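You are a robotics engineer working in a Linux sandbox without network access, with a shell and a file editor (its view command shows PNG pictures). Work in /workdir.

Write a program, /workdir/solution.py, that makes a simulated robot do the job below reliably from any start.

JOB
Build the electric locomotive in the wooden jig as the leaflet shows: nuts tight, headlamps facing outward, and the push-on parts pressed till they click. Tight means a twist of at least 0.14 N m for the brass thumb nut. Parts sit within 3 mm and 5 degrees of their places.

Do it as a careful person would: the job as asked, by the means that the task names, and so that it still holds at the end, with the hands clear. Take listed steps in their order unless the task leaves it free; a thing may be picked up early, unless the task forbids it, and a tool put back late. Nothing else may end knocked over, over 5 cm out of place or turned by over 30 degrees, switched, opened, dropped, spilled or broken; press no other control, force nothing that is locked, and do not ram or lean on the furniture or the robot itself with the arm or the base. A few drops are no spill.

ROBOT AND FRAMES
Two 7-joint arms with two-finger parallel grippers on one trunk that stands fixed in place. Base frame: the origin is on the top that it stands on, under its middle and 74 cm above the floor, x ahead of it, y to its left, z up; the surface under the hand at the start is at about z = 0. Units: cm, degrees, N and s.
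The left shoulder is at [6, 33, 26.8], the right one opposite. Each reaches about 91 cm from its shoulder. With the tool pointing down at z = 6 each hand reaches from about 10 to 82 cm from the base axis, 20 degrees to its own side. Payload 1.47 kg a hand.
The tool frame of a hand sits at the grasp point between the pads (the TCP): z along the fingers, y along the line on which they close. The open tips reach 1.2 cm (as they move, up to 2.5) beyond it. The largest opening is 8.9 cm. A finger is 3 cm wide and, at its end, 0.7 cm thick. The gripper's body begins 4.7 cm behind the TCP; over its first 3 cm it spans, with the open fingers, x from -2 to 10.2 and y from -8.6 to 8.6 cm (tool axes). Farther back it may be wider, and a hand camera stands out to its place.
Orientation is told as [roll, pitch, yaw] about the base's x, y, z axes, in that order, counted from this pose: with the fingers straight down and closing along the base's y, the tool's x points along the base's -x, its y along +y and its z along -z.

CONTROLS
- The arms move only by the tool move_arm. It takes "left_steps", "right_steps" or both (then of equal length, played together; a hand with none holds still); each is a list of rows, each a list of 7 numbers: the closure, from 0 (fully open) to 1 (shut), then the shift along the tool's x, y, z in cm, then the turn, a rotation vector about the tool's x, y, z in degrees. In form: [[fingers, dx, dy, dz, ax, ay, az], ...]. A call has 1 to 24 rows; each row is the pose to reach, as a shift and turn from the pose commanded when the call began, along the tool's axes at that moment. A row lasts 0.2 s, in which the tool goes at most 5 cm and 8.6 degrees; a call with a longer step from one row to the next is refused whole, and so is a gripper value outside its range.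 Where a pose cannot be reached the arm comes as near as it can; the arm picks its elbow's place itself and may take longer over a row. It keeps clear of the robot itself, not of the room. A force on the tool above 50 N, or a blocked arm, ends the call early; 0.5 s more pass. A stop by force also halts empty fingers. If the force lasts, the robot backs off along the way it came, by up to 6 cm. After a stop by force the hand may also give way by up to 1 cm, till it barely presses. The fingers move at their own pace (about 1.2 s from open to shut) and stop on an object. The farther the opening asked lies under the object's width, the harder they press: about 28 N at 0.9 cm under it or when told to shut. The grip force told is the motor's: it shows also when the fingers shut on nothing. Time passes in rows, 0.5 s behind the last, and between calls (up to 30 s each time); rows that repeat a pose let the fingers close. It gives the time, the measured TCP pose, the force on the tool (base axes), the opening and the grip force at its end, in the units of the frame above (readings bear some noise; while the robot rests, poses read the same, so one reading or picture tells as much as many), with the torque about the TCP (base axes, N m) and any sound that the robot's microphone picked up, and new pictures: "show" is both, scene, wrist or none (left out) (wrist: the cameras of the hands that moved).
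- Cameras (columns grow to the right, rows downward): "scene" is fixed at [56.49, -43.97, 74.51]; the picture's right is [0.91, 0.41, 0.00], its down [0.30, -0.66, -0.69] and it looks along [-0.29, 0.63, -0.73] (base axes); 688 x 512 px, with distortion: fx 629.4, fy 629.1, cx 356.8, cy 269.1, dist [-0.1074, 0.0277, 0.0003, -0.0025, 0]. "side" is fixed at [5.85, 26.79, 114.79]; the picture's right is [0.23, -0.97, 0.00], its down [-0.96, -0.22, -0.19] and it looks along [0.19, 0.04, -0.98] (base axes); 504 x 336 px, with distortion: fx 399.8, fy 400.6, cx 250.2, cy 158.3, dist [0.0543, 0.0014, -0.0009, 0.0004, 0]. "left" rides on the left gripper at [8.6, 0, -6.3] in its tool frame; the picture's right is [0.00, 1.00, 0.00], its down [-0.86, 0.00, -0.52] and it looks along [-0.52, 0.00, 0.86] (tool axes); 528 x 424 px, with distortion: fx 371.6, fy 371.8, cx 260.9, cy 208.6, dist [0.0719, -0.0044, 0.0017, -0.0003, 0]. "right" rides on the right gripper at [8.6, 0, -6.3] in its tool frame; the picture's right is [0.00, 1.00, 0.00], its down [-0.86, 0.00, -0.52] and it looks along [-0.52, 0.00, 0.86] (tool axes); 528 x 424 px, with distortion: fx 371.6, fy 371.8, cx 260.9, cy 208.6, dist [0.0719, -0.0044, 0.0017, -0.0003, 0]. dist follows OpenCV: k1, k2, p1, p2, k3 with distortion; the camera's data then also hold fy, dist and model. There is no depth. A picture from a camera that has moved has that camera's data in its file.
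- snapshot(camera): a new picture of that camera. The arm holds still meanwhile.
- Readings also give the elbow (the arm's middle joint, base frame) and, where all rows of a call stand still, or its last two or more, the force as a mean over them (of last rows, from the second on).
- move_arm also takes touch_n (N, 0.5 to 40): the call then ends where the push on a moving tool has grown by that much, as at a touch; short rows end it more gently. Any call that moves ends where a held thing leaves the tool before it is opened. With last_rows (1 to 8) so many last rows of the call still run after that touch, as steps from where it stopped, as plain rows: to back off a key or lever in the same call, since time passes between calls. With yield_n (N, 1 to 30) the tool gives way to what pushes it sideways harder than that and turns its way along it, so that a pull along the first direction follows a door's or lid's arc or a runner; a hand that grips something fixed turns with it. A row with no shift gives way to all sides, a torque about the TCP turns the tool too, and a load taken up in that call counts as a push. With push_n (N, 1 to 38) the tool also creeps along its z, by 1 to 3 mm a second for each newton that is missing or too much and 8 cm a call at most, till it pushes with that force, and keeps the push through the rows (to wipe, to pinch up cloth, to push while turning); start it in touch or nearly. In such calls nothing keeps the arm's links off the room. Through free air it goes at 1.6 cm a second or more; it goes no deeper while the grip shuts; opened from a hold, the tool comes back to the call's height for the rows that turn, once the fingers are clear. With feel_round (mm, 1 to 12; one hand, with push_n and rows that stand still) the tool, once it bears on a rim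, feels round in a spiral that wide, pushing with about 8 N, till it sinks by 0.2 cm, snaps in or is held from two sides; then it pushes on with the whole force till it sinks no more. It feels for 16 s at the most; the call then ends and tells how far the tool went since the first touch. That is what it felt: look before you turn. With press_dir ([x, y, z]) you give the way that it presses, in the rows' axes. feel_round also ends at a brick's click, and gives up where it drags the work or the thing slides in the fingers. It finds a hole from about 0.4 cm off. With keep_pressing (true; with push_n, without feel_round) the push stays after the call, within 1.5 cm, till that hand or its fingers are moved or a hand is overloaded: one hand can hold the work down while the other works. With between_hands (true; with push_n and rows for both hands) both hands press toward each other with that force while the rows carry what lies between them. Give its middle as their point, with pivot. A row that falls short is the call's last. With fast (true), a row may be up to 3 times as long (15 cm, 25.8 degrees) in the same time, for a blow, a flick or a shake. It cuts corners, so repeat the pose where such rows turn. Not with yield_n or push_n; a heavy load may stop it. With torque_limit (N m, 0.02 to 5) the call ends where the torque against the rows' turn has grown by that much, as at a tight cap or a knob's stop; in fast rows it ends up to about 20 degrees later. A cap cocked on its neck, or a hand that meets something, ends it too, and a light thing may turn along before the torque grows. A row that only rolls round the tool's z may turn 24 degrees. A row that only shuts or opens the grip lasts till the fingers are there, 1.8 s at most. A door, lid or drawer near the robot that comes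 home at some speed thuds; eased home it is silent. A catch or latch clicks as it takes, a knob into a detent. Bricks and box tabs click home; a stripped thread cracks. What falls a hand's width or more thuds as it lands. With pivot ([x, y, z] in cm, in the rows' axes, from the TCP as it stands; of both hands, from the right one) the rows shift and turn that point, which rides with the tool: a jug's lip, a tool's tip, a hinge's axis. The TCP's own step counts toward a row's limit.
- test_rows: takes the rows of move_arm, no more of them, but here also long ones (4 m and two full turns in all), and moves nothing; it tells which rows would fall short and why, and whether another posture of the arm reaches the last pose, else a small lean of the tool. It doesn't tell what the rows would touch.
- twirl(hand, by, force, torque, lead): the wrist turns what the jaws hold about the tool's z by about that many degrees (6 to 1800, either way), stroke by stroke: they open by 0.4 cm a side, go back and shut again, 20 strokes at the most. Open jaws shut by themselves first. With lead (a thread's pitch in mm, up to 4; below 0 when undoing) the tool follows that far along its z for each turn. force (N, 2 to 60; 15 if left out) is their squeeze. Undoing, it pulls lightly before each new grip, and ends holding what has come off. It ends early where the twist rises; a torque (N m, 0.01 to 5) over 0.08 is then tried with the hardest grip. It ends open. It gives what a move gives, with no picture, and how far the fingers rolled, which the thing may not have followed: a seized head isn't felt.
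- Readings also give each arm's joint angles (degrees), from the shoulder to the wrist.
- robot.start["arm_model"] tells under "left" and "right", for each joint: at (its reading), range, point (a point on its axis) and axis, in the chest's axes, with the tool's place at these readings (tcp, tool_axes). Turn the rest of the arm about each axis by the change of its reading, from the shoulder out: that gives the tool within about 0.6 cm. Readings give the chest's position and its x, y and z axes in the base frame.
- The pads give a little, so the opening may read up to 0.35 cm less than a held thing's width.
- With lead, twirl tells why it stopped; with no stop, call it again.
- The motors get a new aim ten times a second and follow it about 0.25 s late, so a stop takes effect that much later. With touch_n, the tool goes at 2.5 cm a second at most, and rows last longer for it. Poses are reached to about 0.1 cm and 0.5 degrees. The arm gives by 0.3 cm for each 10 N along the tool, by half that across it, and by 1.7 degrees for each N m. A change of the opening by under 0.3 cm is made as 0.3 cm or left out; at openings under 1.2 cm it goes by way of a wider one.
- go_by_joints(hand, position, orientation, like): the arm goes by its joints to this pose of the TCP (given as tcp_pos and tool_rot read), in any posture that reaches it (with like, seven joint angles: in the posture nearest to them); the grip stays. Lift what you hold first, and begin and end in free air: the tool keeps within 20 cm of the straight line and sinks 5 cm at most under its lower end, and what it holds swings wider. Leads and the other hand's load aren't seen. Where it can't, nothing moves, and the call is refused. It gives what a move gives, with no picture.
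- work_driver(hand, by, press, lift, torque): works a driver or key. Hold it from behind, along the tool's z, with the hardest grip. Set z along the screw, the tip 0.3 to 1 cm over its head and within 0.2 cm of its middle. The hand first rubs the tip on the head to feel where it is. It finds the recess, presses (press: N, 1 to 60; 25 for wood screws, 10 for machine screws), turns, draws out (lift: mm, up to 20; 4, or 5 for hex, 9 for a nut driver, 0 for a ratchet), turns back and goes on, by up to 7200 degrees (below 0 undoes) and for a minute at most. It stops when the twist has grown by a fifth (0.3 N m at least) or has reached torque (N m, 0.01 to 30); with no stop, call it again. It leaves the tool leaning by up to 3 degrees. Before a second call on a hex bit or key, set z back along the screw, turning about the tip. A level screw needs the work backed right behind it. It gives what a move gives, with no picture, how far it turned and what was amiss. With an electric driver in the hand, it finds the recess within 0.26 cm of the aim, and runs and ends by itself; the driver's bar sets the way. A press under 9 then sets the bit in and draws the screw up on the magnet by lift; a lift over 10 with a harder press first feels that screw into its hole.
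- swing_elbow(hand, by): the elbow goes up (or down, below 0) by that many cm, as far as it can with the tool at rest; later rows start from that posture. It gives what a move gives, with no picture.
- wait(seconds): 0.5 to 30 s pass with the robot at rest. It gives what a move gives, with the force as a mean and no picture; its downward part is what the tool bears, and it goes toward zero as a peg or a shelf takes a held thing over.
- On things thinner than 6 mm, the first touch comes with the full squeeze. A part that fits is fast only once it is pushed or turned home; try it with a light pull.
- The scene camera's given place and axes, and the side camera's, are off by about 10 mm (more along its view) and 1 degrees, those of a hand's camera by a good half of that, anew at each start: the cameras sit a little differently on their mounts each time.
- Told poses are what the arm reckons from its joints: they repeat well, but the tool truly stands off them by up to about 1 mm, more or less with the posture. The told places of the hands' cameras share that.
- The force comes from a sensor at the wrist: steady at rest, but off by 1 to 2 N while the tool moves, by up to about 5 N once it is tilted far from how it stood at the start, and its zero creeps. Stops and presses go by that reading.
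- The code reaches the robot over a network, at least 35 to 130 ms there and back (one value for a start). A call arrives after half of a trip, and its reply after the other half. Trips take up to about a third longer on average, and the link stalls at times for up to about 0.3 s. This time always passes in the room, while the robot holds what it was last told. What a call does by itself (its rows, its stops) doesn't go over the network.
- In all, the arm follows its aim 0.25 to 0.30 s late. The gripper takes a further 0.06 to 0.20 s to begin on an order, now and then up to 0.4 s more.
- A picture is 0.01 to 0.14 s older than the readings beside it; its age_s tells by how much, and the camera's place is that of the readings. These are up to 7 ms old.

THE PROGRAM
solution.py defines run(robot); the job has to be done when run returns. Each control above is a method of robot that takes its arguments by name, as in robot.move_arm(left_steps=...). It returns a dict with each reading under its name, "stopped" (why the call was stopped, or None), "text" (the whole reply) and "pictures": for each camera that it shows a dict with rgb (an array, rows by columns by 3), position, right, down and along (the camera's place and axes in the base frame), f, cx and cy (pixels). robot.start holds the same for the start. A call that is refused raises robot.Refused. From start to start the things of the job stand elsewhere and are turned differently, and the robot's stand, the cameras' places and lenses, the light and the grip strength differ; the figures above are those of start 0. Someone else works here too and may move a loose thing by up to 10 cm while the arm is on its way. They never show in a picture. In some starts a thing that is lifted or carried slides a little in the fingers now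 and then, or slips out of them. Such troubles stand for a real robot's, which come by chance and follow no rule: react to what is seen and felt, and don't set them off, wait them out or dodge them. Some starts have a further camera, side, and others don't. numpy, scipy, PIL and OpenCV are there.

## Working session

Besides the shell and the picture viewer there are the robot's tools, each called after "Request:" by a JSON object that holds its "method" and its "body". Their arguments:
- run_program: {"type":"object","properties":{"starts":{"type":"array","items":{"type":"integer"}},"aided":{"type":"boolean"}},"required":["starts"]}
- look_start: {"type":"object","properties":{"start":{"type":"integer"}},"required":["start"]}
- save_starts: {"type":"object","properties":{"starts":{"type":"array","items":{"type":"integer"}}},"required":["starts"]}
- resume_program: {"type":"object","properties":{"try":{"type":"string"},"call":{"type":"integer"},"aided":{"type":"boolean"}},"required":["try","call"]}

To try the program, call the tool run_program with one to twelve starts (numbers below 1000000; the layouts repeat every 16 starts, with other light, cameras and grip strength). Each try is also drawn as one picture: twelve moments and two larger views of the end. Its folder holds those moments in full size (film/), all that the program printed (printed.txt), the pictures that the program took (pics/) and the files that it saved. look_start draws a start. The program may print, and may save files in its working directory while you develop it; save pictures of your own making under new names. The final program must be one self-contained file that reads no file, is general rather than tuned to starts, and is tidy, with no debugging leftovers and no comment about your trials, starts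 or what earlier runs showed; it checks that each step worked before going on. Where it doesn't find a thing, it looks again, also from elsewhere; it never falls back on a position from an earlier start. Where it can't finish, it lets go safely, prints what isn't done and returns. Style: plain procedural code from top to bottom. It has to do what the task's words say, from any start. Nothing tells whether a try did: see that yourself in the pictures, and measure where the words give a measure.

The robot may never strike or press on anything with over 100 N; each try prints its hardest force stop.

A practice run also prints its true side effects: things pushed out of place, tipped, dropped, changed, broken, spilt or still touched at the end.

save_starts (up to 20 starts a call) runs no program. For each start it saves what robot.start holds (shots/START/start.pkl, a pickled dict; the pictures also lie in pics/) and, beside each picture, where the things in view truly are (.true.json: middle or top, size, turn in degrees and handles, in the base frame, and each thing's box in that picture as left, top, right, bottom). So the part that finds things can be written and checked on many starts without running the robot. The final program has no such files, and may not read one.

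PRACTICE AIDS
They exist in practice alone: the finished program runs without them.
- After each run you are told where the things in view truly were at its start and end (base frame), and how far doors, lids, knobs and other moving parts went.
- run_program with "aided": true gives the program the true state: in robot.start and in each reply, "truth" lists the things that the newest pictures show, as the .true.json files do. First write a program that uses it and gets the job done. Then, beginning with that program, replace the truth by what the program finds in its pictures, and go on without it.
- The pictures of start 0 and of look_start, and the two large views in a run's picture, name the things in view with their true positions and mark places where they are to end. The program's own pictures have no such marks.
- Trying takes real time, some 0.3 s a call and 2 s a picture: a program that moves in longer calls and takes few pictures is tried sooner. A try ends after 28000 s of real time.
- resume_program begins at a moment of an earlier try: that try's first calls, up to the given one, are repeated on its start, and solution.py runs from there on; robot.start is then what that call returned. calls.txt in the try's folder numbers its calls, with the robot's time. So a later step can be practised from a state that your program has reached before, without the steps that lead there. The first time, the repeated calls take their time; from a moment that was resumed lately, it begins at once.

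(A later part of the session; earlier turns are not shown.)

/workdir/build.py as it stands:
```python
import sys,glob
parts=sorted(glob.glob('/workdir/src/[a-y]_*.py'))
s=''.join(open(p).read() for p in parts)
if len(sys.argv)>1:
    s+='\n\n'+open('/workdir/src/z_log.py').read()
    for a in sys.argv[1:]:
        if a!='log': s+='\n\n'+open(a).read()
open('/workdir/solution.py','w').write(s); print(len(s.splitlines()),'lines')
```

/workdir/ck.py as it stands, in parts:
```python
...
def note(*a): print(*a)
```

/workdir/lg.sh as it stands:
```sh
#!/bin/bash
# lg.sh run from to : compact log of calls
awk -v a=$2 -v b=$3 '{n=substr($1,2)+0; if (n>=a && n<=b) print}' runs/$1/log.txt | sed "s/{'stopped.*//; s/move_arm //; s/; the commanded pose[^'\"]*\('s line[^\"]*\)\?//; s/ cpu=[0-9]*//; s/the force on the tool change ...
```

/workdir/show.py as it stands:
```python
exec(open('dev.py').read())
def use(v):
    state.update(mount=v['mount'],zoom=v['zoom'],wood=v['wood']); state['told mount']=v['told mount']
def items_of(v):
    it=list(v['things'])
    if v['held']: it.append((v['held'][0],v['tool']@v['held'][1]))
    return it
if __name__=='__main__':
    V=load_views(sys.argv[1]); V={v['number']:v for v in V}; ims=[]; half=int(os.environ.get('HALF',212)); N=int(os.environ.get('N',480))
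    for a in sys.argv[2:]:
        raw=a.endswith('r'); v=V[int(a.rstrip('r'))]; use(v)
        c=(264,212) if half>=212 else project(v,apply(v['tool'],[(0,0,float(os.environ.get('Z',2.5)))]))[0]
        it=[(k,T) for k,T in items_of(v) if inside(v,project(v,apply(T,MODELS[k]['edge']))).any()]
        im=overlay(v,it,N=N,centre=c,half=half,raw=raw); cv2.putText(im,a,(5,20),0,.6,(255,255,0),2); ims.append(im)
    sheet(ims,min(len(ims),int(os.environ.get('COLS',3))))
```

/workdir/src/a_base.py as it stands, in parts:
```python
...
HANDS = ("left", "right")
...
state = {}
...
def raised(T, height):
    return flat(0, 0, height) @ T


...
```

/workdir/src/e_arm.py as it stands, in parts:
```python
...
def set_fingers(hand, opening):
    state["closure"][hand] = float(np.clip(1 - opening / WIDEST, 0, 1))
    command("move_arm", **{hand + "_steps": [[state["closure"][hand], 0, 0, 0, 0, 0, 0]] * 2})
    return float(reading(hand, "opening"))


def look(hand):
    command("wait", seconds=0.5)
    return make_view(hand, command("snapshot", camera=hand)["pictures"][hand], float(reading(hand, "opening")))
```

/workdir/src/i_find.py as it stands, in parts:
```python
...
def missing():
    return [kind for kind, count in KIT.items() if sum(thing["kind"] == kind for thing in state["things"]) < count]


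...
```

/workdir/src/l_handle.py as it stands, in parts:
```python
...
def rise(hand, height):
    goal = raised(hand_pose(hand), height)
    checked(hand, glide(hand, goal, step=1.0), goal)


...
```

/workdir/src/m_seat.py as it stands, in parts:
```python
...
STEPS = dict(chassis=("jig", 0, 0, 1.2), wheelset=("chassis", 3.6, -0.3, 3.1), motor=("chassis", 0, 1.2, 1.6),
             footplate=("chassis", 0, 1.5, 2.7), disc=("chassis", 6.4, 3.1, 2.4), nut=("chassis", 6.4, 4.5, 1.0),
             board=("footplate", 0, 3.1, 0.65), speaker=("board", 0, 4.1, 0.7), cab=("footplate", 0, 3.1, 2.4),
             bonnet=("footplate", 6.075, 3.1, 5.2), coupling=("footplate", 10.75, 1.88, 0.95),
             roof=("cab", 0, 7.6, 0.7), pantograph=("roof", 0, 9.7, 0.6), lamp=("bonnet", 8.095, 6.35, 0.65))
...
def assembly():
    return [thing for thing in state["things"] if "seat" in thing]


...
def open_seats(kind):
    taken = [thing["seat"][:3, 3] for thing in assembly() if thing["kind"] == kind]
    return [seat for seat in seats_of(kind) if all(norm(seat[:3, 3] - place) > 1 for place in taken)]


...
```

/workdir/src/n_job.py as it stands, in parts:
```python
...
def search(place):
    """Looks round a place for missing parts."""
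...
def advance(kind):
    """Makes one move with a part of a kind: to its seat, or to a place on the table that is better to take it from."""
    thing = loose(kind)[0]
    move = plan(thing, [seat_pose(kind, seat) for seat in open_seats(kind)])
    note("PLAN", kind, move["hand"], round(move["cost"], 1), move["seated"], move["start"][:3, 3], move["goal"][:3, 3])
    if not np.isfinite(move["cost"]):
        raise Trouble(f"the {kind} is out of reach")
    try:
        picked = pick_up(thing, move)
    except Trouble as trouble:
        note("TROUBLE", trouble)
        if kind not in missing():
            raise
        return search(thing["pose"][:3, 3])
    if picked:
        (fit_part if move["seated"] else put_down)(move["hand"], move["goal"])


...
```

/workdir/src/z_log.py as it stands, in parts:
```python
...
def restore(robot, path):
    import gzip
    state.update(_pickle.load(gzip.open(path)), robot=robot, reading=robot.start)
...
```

```bash
cd /workdir; W=200 ./lg.sh 016_start12 233 4000 | grep -v "  > \|  view" | sed 's/ t=[0-9]*//'
```

```text
[238] relocate disc 0.52 [-0.    0.01 -0.   -0.01 -0.01  0.  ]
[243] two views 0.53 [-0.04 -0.02 -0.04 -0.01  0.   -0.12] -0.03
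[246] grip disc 0.51 [-0.   -0.05  0.    0.01  0.    0.  ]
[250] grip disc 0.82 [-0.04 -0.   -0.    0.02 -0.03  0.  ]
[253] PLAN disc left 0.4 True [24.88 59.88  0.  ] [31.92  5.67  5.43]
[257] relocate disc 0.47 [-0.05 -0.11 -0.   -0.    0.   -0.  ]
[262] two views 0.61 [ 0.02 -0.    0.05 -0.01  0.   -0.01] 0.04
[265] grip disc 0.62 [ 0. -0. -0. -0. -0. -0.]
[270] grip disc 0.74 [-0.06  0.01  0.   -0.01 -0.01  0.  ]
[270] assembly 0.46 [-0.19 -0.11  0.36 -0.01 -0.03  0.33] [31.99 11.89  0.13]
[270] host chassis 0.49 [-0.01  0.01  0.    0.   -0.    0.02]
[274] grip disc 0.74 [ 0.01 -0.   -0.   -0.   -0.12  0.  ]
[274] assembly 0.45 [ 0.01 -0.01  0.01 -0.01 -0.06  0.02] [32.   11.9   0.14]
[274] host chassis 0.46 [ 0.    0.    0.    0.   -0.    0.01]
[276] touch disc [-0.06  0.03  0.03  0.04  0.08  0.08]
[279] pushed disc [-0.04  0.01  0.01 -0.26  0.18 -0.01]
[287] assembly 0.46 [-0.   -0.03  0.01 -0.05 -0.04 -0.22] [32.03 11.9   0.15]
[287] host chassis 0.53 [ 0.   -0.01  0.    0.   -0.    0.04]
[287] SEATED disc 0.9 [-0.06 -0.01 -0.08 -0.41  0.2   0.04]
[287] PLAN disc left 9.9 False [59.53 39.42  0.01] [43.38 -0.62  0.  ]
[294] relocate disc 0.43 [-0.08 -0.08  0.   -0.01  0.01 -0.  ]
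[299] two views 0.78 [ 0.02  0.    0.03 -0.01  0.   -0.03] 0.04
[302] grip disc 0.75 [-0.01 -0.05  0.   -0.11 -0.02 -0.  ]
[309] grip disc 0.79 [-0.1   0.01 -0.05  0.03  0.46  0.  ]
[312] PLAN disc right 0.0 True [43.38 -0.62  0.  ] [31.99 18.27  5.81]
[319] relocate disc 0.57 [-0.05 -0.04 -0.   -0.   -0.01 -0.  ]
[324] two views 0.71 [ 0.04 -0.03 -0.09 -0.01 -0.01 -0.05] -0.09
[327] grip disc 0.74 [-0.01 -0.06  0.   -0.01 -0.02 -0.  ]
[331] grip disc 0.86 [ 0.01 -0.01 -0.   -0.01  0.06 -0.  ]
[331] assembly 0.65 [ 0.26 -0.03 -0.3   0.05  0.08 -0.07] [32.06 12.15 -0.14]
[331] host chassis 0.56 [-0.01  0.01 -0.   -0.   -0.    0.11]
[335] grip disc 0.87 [-0.    0.   -0.   -0.    0.11 -0.  ]
[335] assembly 0.62 [-0.03 -0.    0.03  0.1   0.06  0.03] [32.06 12.12 -0.11]
[335] host chassis 0.52 [ 0.   -0.   -0.   -0.   -0.    0.09]
[337] touch disc [ 0.03 -0.04  2.42 -0.02  0.06  0.01]
[340] pushed disc [ 0.04 -0.06  2.42 -0.22  0.06  0.01]
[341] felt disc [ 0.17  0.14  0.03 -0.12  0.36  0.11]
[349] assembly 0.61 [ 0.09 -0.06  0.08 -0.02 -0.05  0.29] [32.12 12.22 -0.03]
[349] host chassis 0.4 [-0.01  0.02  0.   -0.   -0.    0.06]
[349] SEATED disc 0.95 [-0.01  0.01  0.05  0.37 -0.27 -0.04]
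[349] PLAN nut right 1.5 True [36.16 24.91 -0.  ] [32.02 18.57  7.02]
[354] relocate nut 0.56 [ 0.1   0.19 -0.   -0.    0.   -0.  ]
[359] two views 0.75 [-0.02 -0.01 -0.03  0.   -0.    0.02] -0.04
[362] grip nut 0.69 [ 0.    0.06  0.    0.   -0.   -0.  ]
[367] grip nut 0.65 [ 0.    0.   -0.    0.   -0.05 -0.  ]
[367] assembly 0.61 [ 0.01  0.2  -0.18 -0.11  0.04 -0.26] [31.93 12.23 -0.21]
[367] host chassis 0.63 [-0.   -0.    0.    0.   -0.   -0.01]
[371] grip nut 0.63 [ 0.   -0.   -0.    0.   -0.04  0.  ]
[371] assembly 0.58 [ 0.03  0.04  0.13 -0.15  0.31 -0.5 ] [31.9  12.24 -0.08]
[371] host chassis 0.62 [-0.01  0.    0.    0.   -0.   -0.06]
[373] touch nut [-0.06 -0.04  1.01  0.13  0.08  0.05]
[376] pushed nut [-0.13 -0.04  0.6   0.03  0.08  0.05]
[380] twirled nut [   0.06    0.06    0.52    0.13    0.95 -179.94]
[382] truth [([32.0, 18.4, 8.0], -141.0), ([24.2, 36.9, 0.6], -37.0)]
[383] twirled nut [ -0.05  -0.02   0.43   0.03  -1.43 179.65]
[385] truth [([32.0, 18.4, 8.0], -141.0), ([24.2, 36.9, 0.6], -37.0)]
[386] twirled nut [ -0.03  -0.04   0.3   -0.13  -1.74 179.45]
[388] truth [([32.0, 18.4, 7.9], -142.0), ([24.2, 36.9, 0.6], -37.0)]
[389] twirled nut [  0.01  -0.07   0.19  -0.45  -1.58 179.45]
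[391] truth [([32.0, 18.4, 7.8], -143.0), ([24.2, 36.9, 0.6], -37.0)]
[392] twirled nut [  0.04  -0.05   0.01  -1.07  -0.95 179.35]
[394] truth [([32.0, 18.4, 7.7], -143.0), ([24.2, 36.9, 0.6], -37.0)]
[395] twirled nut [  0.01   0.    -0.03  -0.91  -0.64 179.25]
[397] truth [([32.0, 18.4, 7.6], -144.0), ([24.2, 36.9, 0.6], -37.0)]
[398] twirled nut [  0.    -0.09  -0.04  -0.8   -0.46 162.75]
[400] truth [([32.0, 18.4, 7.6], -164.0), ([24.2, 36.9, 0.6], -37.0)]
[405] assembly 0.64 [-0.17 -0.14  0.    0.13 -0.03  0.3 ] [32.04 12.07 -0.07]
[405] host chassis 0.7 [-0.  0. -0.  0.  0.  0.]
[405] SEATED nut 0.75 [-0.01 -0.02  0.07  0.62 -0.76 -0.19]
[405] PLAN nut right 10.1 False [24.31 37.    0.02] [18.62  1.88  0.  ]
[410] relocate nut 0.65 [ 0.1   0.17 -0.   -0.   -0.    0.  ]
[415] two views 0.31 [-0.01 -0.   -0.03  0.   -0.    0.02] -0.01
[418] TROUBLE the nut is not in the hand as it should be
[418] CRASH Traceback (most recent call last):
```

```bash
cd /workdir; W=420 ./lg.sh 016_start12 373 418 | grep "  > \|  view"; grep -c . runs/016_start12/log.txt
```

```text
[373 t=563]   > r (11, [1.0, 0.06, 0.0, 1.53, -0.0, 0.0, 0.0]) {'touch_n': 2.5} tcp [31.89, 18.82, 10.82] [-0.2, -0.6, -89.4] F [-0.3, -0.5, -0.3] M [-0.03, -0.04, 0.01] w 2.21 27.3  ["stopped in row 4: TOUCH"] 
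[375 t=564]   view 77 right F [-0.3, -0.7, -0.5]
[376 t=566]   > r (5, [1.0, 0.0, 0.0, 0.0, 0.0, 0.0, 0.0]) {'push_n': 3, 'yield_n': 1} tcp [31.89, 18.75, 10.41] [-0.1, -0.6, -89.4] F [0.2, -1.4, -0.8] M [0.01, -0.04, 0.01] w 2.21 26.9   
[377 t=567]   > r (5, [1.0, 0.0, 0.0, 0.0, 0.0, 0.0, 0.0]) {'push_n': 2, 'yield_n': 1} tcp [31.88, 18.74, 10.41] [0.0, -0.4, -89.4] F [1.4, 1.8, 0.4] M [0.03, -0.05, 0.01] w 2.21 27.1   
[379 t=568]   view 78 right F [1.4, 1.7, 0.3]
[380 t=587]   > twirl r  {'by': 360, 'force': 20, 'torque': 0.2, 'lead': 1.5} tcp [31.81, 18.49, 10.33] [0.1, 0.1, 90.6] F [-0.1, -0.2, -0.5] M [0.01, -0.01, 0.01] w 3.28 0.0  ['fingers rolled: 360.0', 'strokes: 3'] {'fingers rolled': 360.0, 'strokes': 3}
[382 t=588]   view 79 right F [-0.1, -0.3, -0.6]
[383 t=616]   > twirl r  {'by': 360, 'force': 20, 'torque': 0.2, 'lead': 1.5} tcp [31.91, 18.39, 10.24] [0.4, 0.2, 90.2] F [-0.1, -0.1, -0.6] M [0.0, -0.02, 0.01] w 3.28 0.1  ['fingers rolled: 360.0', 'strokes: 3'] {'fingers rolled': 360.0, 'strokes': 3}
[385 t=617]   view 80 right F [-0.1, -0.1, -0.5]
[386 t=645]   > twirl r  {'by': 360, 'force': 20, 'torque': 0.2, 'lead': 1.5} tcp [31.94, 18.4, 10.11] [0.6, 0.1, 90.0] F [-0.2, 0.2, -0.3] M [-0.05, -0.02, 0.01] w 3.28 0.0  ['fingers rolled: 360.0', 'strokes: 3'] {'fingers rolled': 360.0, 'strokes': 3}
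[388 t=646]   view 81 right F [-0.3, 0.2, -0.2]
[389 t=673]   > twirl r  {'by': 360, 'force': 20, 'torque': 0.2, 'lead': 1.5} tcp [31.96, 18.43, 10.0] [0.5, -0.1, 90.0] F [-0.3, -0.2, -0.6] M [0.01, -0.04, 0.0] w 3.28 0.0  ['fingers rolled: 360.0', 'strokes: 3'] {'fingers rolled': 360.0, 'strokes': 3}
[391 t=674]   view 82 right F [-0.3, -0.2, -0.5]
[392 t=702]   > twirl r  {'by': 360, 'force': 20, 'torque': 0.2, 'lead': 1.5} tcp [31.92, 18.44, 9.82] [0.1, -0.5, 89.9] F [0.1, -0.2, -0.4] M [0.01, 0.01, 0.01] w 3.28 0.0  ['fingers rolled: 360.0', 'strokes: 3'] {'fingers rolled': 360.0, 'strokes': 3}
[394 t=703]   view 83 right F [0.1, -0.2, -0.4]
[395 t=731]   > twirl r  {'by': 360, 'force': 20, 'torque': 0.2, 'lead': 1.5} tcp [31.86, 18.42, 9.78] [-0.1, -0.4, 89.8] F [-0.2, -0.1, -0.5] M [-0.03, -0.04, 0.01] w 3.28 0.2  ['fingers rolled: 360.0', 'strokes: 3'] {'fingers rolled': 360.0, 'strokes': 3}
[397 t=732]   view 84 right F [-0.4, 0.0, -0.5]
[398 t=745]   > twirl r  {'by': 360, 'force': 20, 'torque': 0.2, 'lead': 1.5} tcp [31.88, 18.42, 9.77] [-0.2, -0.4, 73.3] F [-0.1, 0.5, -0.6] M [-0.1, -0.01, 0.0] w 3.28 0.0  ['fingers rolled: 1.0', 'strokes: 2', 'stopped: the twist at the wrist rose to the torque asked for'] 
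[400 t=746]   view 85 right F [0.0, 0.5, -0.6]
[401 t=747]   > r (2, [0.69, 0.0, 0.0, 0.0, 0.0, 0.0, 0.0])  tcp [31.88, 18.42, 9.77] [-0.2, -0.4, 73.3] F [-0.1, 0.5, -0.6] M [-0.1, -0.01, 0.01] w 2.77 0.0   
[402 t=749]   > r (5, [0.69, -0.03, -0.02, -5.0, -0.0, 0.0, -0.0])  tcp [31.89, 18.36, 14.8] [-0.2, -0.4, 73.2] F [-0.2, 0.2, -0.5] M [-0.07, -0.04, 0.0] w 2.77 0.1   
[403 t=751]   > r (2, [0.33, 0.0, 0.0, 0.0, 0.0, 0.0, 0.0])  tcp [31.88, 18.38, 14.81] [-0.2, -0.4, 73.2] F [-0.4, 0.2, -0.5] M [-0.07, -0.05, 0.0] w 5.96 0.0   
[405 t=752]   view 86 right F [-0.3, 0.1, -0.4]
[406 t=760]   > go_by_joints r   tcp [25.52, 35.93, 12.0] [0.0, 10.0, -21.3] F [0.3, 0.0, -0.5] M [-0.04, 0.06, 0.02] w 5.96 0.0   
[407 t=762]   > r (2, [0.33, -0.62, 0.0, 3.79, -0.0, -0.0, 0.0])  tcp [25.37, 35.99, 8.19] [0.0, 10.0, -21.4] F [0.2, 0.0, -0.8] M [-0.02, 0.06, 0.02] w 5.96 0.1   
[408 t=763]   > r (2, [0.44, 0.0, 0.0, 0.0, 0.0, 0.0, 0.0])  tcp [25.36, 35.99, 8.24] [-0.1, 10.0, -21.4] F [-0.1, 0.0, -0.5] M [-0.03, 0.0, 0.01] w 4.96 0.0   
[410 t=764]   view 87 right F [-0.2, 0.0, -0.5]
[411 t=766]   > r (2, [0.6, 0.0, 0.0, 0.0, 0.0, 0.0, 0.0])  tcp [25.36, 35.99, 8.24] [-0.1, 10.0, -21.4] F [-0.2, 0.0, -0.5] M [-0.04, -0.01, 0.01] w 3.56 0.0   
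[412 t=767]   > go_by_joints r   tcp [24.22, 36.91, 6.79] [-0.1, 10.1, -61.7] F [0.3, 0.1, -0.5] M [-0.03, 0.05, 0.01] w 3.56 0.1   
[413 t=771]   > r (14, [0.6, -0.65, -0.05, 3.96, -0.0, -0.0, -0.0]) {'touch_n': 3.0} tcp [24.07, 36.94, 2.74] [-0.1, 10.1, -61.6] F [-0.1, 0.2, -0.6] M [-0.06, -0.01, 0.02] w 3.56 0.0   
[415 t=772]   view 88 right F [-0.1, 0.2, -0.6]
[416 t=774]   > r (2, [1.0, 0.0, 0.0, 0.0, 0.0, 0.0, 0.0])  tcp [24.08, 36.94, 2.76] [-0.1, 10.1, -61.6] F [-0.1, 0.1, -0.7] M [-0.05, 0.0, 0.02] w 0.0 21.5   
[418 t=775]   view 89 right F [-0.1, 0.2, -0.6]
232
```

```bash
cd /workdir; W=250 ./lg.sh 016_start12 350 372 | grep "  > \|  view"; python show.py 016_start12 67 68 75 76 78 86
```

```text
[350 t=537]   > go_by_joints r   tcp [35.54, 25.12, 10.0] [0.0, -0.3, -119.4] F [-0.2, 0.0, -0.4] M [-0.02, -0.03, 0.01] w 5.99 0.0   
[351 t=538]   > r (1, [0.33, 0.0, 0.09, 1.72, -0.0, 0.0, -0.0])  tcp [35.64, 24.98, 8.29] [-0.1, -0.1, -119.5] F [-0.3, 0.0, -0.7] M [-0.02, -0.04, 0.01] w 5.99 0.0   
[352 t=539]   > r (2, [0.44, 0.0, 0.0, 0.0, 0.0, 0.0, 0.0])  tcp [35.64, 24.98, 8.28] [-0.1, 0.0, -119.5] F [-0.3, -0.1, -0.5] M [0.0, -0.04, 0.01] w 5.01 0.1   
[354 t=540]   view 72 right F [-0.3, 0.0, -0.5]
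[355 t=542]   > r (2, [0.6, 0.0, 0.0, 0.0, 0.0, 0.0, 0.0])  tcp [35.64, 24.98, 8.28] [-0.1, 0.0, -119.5] F [-0.2, -0.1, -0.5] M [-0.01, -0.03, 0.02] w 3.61 0.0   
[356 t=543]   > go_by_joints r   tcp [36.02, 25.13, 6.78] [-0.1, 0.0, -119.5] F [0.1, 0.1, -0.5] M [-0.02, 0.02, 0.01] w 3.61 0.1   
[357 t=546]   > r (14, [0.6, -0.02, 0.05, 3.99, -0.0, -0.0, -0.0]) {'touch_n': 3.0} tcp [36.06, 25.09, 2.78] [-0.1, -0.1, -119.5] F [-0.1, -0.3, -0.6] M [0.02, -0.02, 0.01] w 3.61 0.2   
[359 t=547]   view 73 right F [-0.1, -0.2, -0.5]
[360 t=549]   > r (2, [1.0, 0.0, 0.0, 0.0, 0.0, 0.0, 0.0])  tcp [36.06, 25.09, 2.8] [0.0, 0.0, -119.5] F [-0.1, -0.2, -0.4] M [0.0, -0.03, 0.01] w 2.21 26.6   
[362 t=550]   view 74 right F [0.0, -0.3, -0.5]
[363 t=551]   > r (2, [1.0, 0.0, 0.0, -2.0, 0.0, 0.0, -0.0])  tcp [36.03, 25.07, 4.84] [-0.1, 0.0, -119.5] F [-0.2, 0.0, -1.0] M [-0.02, -0.02, 0.01] w 2.21 27.0   
[364 t=553]   > r (2, [1.0, 0.0, -0.01, -5.16, -0.0, 0.0, 0.0])  tcp [36.02, 25.03, 9.92] [-0.1, -0.1, -119.5] F [-0.2, -0.2, -0.9] M [0.03, -0.02, 0.01] w 2.21 26.4   
[365 t=554]   > go_by_joints r   tcp [34.98, 18.84, 15.88] [-0.4, -0.2, -89.4] F [-0.3, 0.2, -0.9] M [-0.03, -0.05, 0.0] w 2.21 27.1   
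[367 t=555]   view 75 right F [-0.3, -0.1, -0.8]
[368 t=557]   > r (2, [1.0, 0.01, -3.15, 0.02, -0.0, -0.0, 0.0])  tcp [31.77, 18.78, 15.91] [-0.2, -0.1, -89.4] F [-0.3, -0.1, -0.8] M [0.02, -0.04, 0.01] w 2.21 27.1   
[369 t=559]   > r (10, [1.0, 0.04, 0.09, 4.6, 0.0, -0.0, 0.0]) {'touch_n': 3.0} tcp [31.87, 18.84, 11.3] [-0.3, -0.1, -89.4] F [-0.3, -0.1, -1.0] M [0.0, -0.03, 0.01] w 2.21 26.7   
[371 t=560]   view 76 right F [-0.3, -0.2, -1.0]
[372 t=562]   > r (1, [1.0, 0.04, -0.02, 0.2, -0.23, -0.42, 0.05]) {'touch_n': 3.0} tcp [31.85, 18.83, 11.04] [-0.2, -0.6, -89.4] F [0.0, 0.0, -1.0] M [-0.01, 0.01, 0.01] w 2.21 26.6   
```

View /workdir/v/a.png

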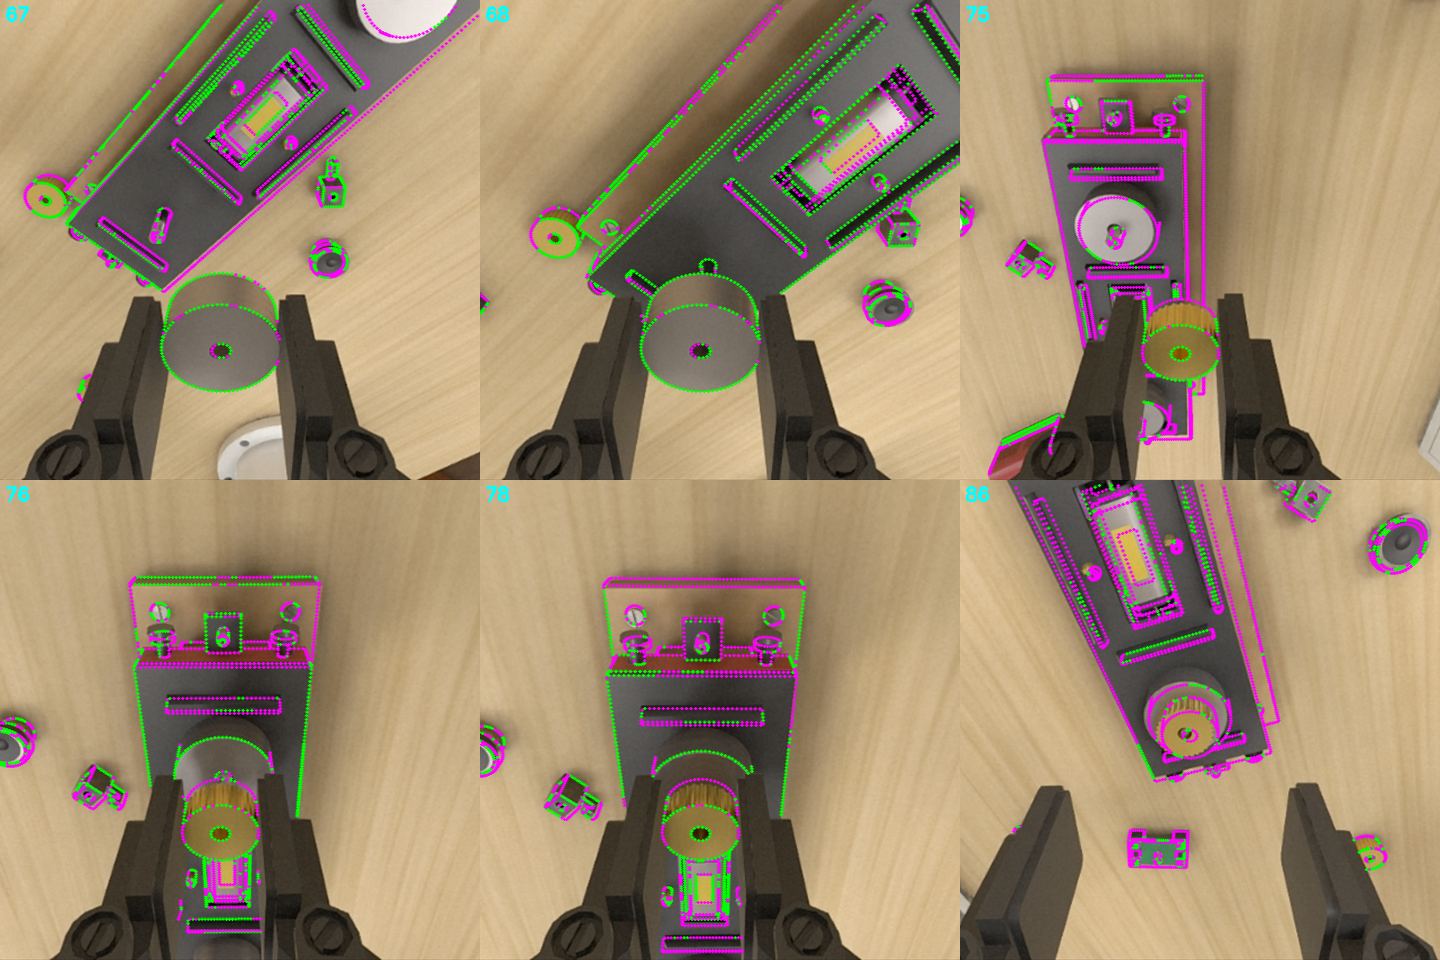

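```bash
cd /workdir
python - <<'E'
p='src/n_job.py'; s=open(p).read()
s=s.replace('''        if kind not in missing():
            raise
        return search(thing["pose"][:3, 3])''','''        state["held"] = dict.fromkeys(HANDS)
        state["things"] = [known for known in state["things"] if known is not thing]
        set_fingers(move["hand"], move["width"] + 0.6)
        rise(move["hand"], 4)
        return search(thing["pose"][:3, 3])''')
open(p,'w').write(s)
E
cat > x_a.py <<'E'
def run(robot):
    try:
        restore(robot, '/workdir/ck/a.gz')
        for t in assembly():
            if t['kind']=='footplate': t['pose']=raised(t['pose'],-.15); t['seat']=raised(t['seat'],-.3)
        for kind in list(STEPS)[6:]:
            while open_seats(kind): advance(kind)
    except Exception: note('CRASH', _tb.format_exc()); print('CRASH', _tb.format_exc()[-200:])
E
python build.py x_a.py
```

```text
1855 lines
```

Request:
{"method": "resume_program", "body": {"try": "015_start12", "call": 232, "aided": true}}

```text
start 12: the program ran to its end; ended at 439 s after 49 calls; force stops 0; side effects: none; picture: runs/017_start12/film.png
truly, at the start (base frame, cm): cast chassis block middle [42.5, 14.0, 2.8], turned 131.0 degrees; red driving wheelset middle [17.7, 29.0, 1.4], turned -80.0 degrees; red driving wheelset middle [23.8, 25.0, 1.4], turned -80.0 degrees; twin-worm motor middle [42.9, 49.6, 1.0], turned 1.0 degrees; black footplate middle [40.2, -5.3, 1.1], turned -173.0 degrees; round ballast disc middle [59.4, 39.3, 0.7], turned 113.0 degrees; round ballast disc middle [11.6, 46.9, 0.7], turned -123.0 degrees; locomotive cab middle [45.6, -22.4, 2.6], turned -130.0 degrees; red bonnet middle [22.7, -6.7, 2.0], turned -148.0 degrees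; red bonnet middle [34.5, -34.2, 2.0], turned 108.0 degrees; hook coupling middle [25.1, 12.4, 0.8], turned -44.0 degrees; hook coupling middle [46.2, 27.6, 0.8], turned 5.0 degrees; brass thumb nut middle [36.1, 24.8, 0.6], turned -168.0 degrees; brass thumb nut middle [24.2, 36.9, 0.6], turned -37.0 degrees; green decoder board middle [38.5, 32.2, 0.9], turned -110.0 degrees; small loudspeaker middle [21.0, 15.9, 0.7], turned -83.0 degrees
truly, at the end (base frame, cm): cast chassis block middle [32.0, 12.1, 5.4], turned 90.0 degrees; red driving wheelset middle [32.0, 15.7, 3.7], turned -90.0 degrees; red driving wheelset middle [32.0, 8.4, 3.7], turned -90.0 degrees; twin-worm motor middle [31.9, 12.1, 4.8], turned 90.0 degrees; black footplate middle [31.9, 12.1, 5.2], turned -90.0 degrees; round ballast disc middle [59.4, 39.3, 0.7], turned 113.0 degrees; round ballast disc middle [11.6, 46.9, 0.7], turned -123.0 degrees; locomotive cab middle [45.6, -22.4, 2.6], turned -130.0 degrees; red bonnet middle [22.7, -6.7, 2.0], turned -148.0 degrees; red bonnet middle [34.5, -34.2, 2.0], turned 108.0 degrees; hook coupling middle [25.1, 12.4, 0.8], turned -44.0 degrees; hook coupling middle [46.2, 27.6, 0.8], turned 5.0 degrees; brass thumb nut middle [36.1, 24.8, 0.6], turned -168.0 degrees; brass thumb nut middle [24.2, 36.9, 0.6], turned -37.0 degrees; green decoder board middle [31.9, 12.1, 6.6], turned -90.0 degrees; small loudspeaker middle [21.0, 15.9, 0.7], turned -83.0 degrees
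CRASH rm stopped on its way: {reply['stopped']}")
<run_path>.Trouble: the left arm stopped on its way: stopped in row 3 (left hand): the held thing left the tool; the commanded pose is now the measured one
```

```bash
cd /workdir; W=200 ./lg.sh 017_start12 233 4000 | grep -v "  > \|  view\|host\|grip" | sed 's/ t=[0-9]*//'; grep -i "sound\|click" runs/017_start12/log.txt | sed 's/.*q \[[^]]*\]//' | cut -c1-200
```

```text
[238] relocate board 0.64 [-0.09 -0.   -0.01 -0.02 -0.    0.01]
[243] two views 0.77 [-0.01 -0.01  0.03 -0.02 -0.    0.05] 0.05
[251] assembly 0.42 [-0.14 -0.06  0.29  0.04 -0.02  0.67] [31.94 11.94  0.06]
[255] assembly 0.48 [-0.01 -0.12 -0.11 -0.04  0.07 -0.94] [32.07 11.92 -0.04]
[257] touch board [-0.04  0.04  0.53  0.28  0.2  -0.06]
[260] pushed board [-0.06 -0.05  0.12  0.18  0.31 -0.16]
[261] pushed board 7 [-0.07 -0.04  0.12  0.08  0.31 -0.06]
[262] pushed board 10 [-0.07 -0.04  0.11 -0.02  0.41 -0.06]
[263] pushed board 13 [-0.06 -0.04  0.1  -0.12  0.51 -0.06]
[264] pushed board 16 [-0.07 -0.04  0.1  -0.32  0.61 -0.06]
[272] top touch board [ 0.06  0.04 -0.19 -0.11  0.22  0.06]
[273] pressed board 6 [ 0.11  0.07 -0.17 -0.21  0.42  0.06]
[274] pressed board 10 [ 0.12  0.1  -0.12 -0.11  0.12  0.06]
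[275] pressed board 14 [ 0.13  0.09 -0.11 -0.21  0.22  0.06]
[276] pressed board 18 [ 0.11  0.05 -0.02 -0.31  0.12  0.06]
[277] pressed board 22 [ 0.1   0.03  0.   -0.21  0.22 -0.04]
[278] pressed board 27 [ 0.12  0.02  0.01 -0.31  0.02 -0.04]
[279] pressed board 33 [ 0.1   0.02  0.02 -0.4   0.22 -0.14]
[281] CRASH Traceback (most recent call last):
```

```bash
cd /workdir && ls && wc -l src/*.py && cat build.py && cat x_a.py && cat lg.sh
```

```text
build.py
cam.py
ck
ck.py
db.pkl
dev.py
fit5.pkl
fit5b.pkl
fit5c.pkl
fitdim.py
lg.sh
lib0.py
o0
o1
paints.pkl
pics
r0.pkl
r1.pkl
r2.pkl
rect.py
runs
shots
show.py
solution.py
src
start0
t.py
t2.py
t_plan.py
t_rec.py
v
x_a.py
x_survey.py
   72 src/a_base.py
  135 src/b_solid.py
  140 src/c_parts.py
  213 src/d_fit.py
  119 src/e_arm.py
   98 src/f_room.py
  138 src/g_move.py
  110 src/h_map.py
  206 src/i_find.py
   68 src/j_survey.py
   65 src/k0.py
  164 src/k_plan.py
  120 src/l_handle.py
  158 src/m_seat.py
   59 src/n_job.py
   43 src/z_log.py
 1908 total
import sys,glob
parts=sorted(glob.glob('/workdir/src/[a-y]_*.py'))
s=''.join(open(p).read() for p in parts)
if len(sys.argv)>1:
    s+='\n\n'+open('/workdir/src/z_log.py').read()
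    for a in sys.argv[1:]:
        if a!='log': s+='\n\n'+open(a).read()
open('/workdir/solution.py','w').write(s); print(len(s.splitlines()),'lines')
def run(robot):
    try:
        restore(robot, '/workdir/ck/a.gz')
        for t in assembly():
            if t['kind']=='footplate': t['pose']=raised(t['pose'],-.15); t['seat']=raised(t['seat'],-.3)
        for kind in list(STEPS)[6:]:
            while open_seats(kind): advance(kind)
    except Exception: note('CRASH', _tb.format_exc()); print('CRASH', _tb.format_exc()[-200:])
#!/bin/bash
# lg.sh run from to : compact log of calls
awk -v a=$2 -v b=$3 '{n=substr($1,2)+0; if (n>=a && n<=b) print}' runs/$1/log.txt | sed "s/{'stopped.*//; s/move_arm //; s/; the commanded pose[^'\"]*\('s line[^\"]*\)\?//; s/ cpu=[0-9]*//; s/the force on the tool changed by as much as was asked/TOUCH/; s/ (right hand)//; s/ (left hand)//" | ( [ -z "$Q" ] && sed "s/q \[[^]]*\]//" || cat ) | cut -c1-${W:-330}
```

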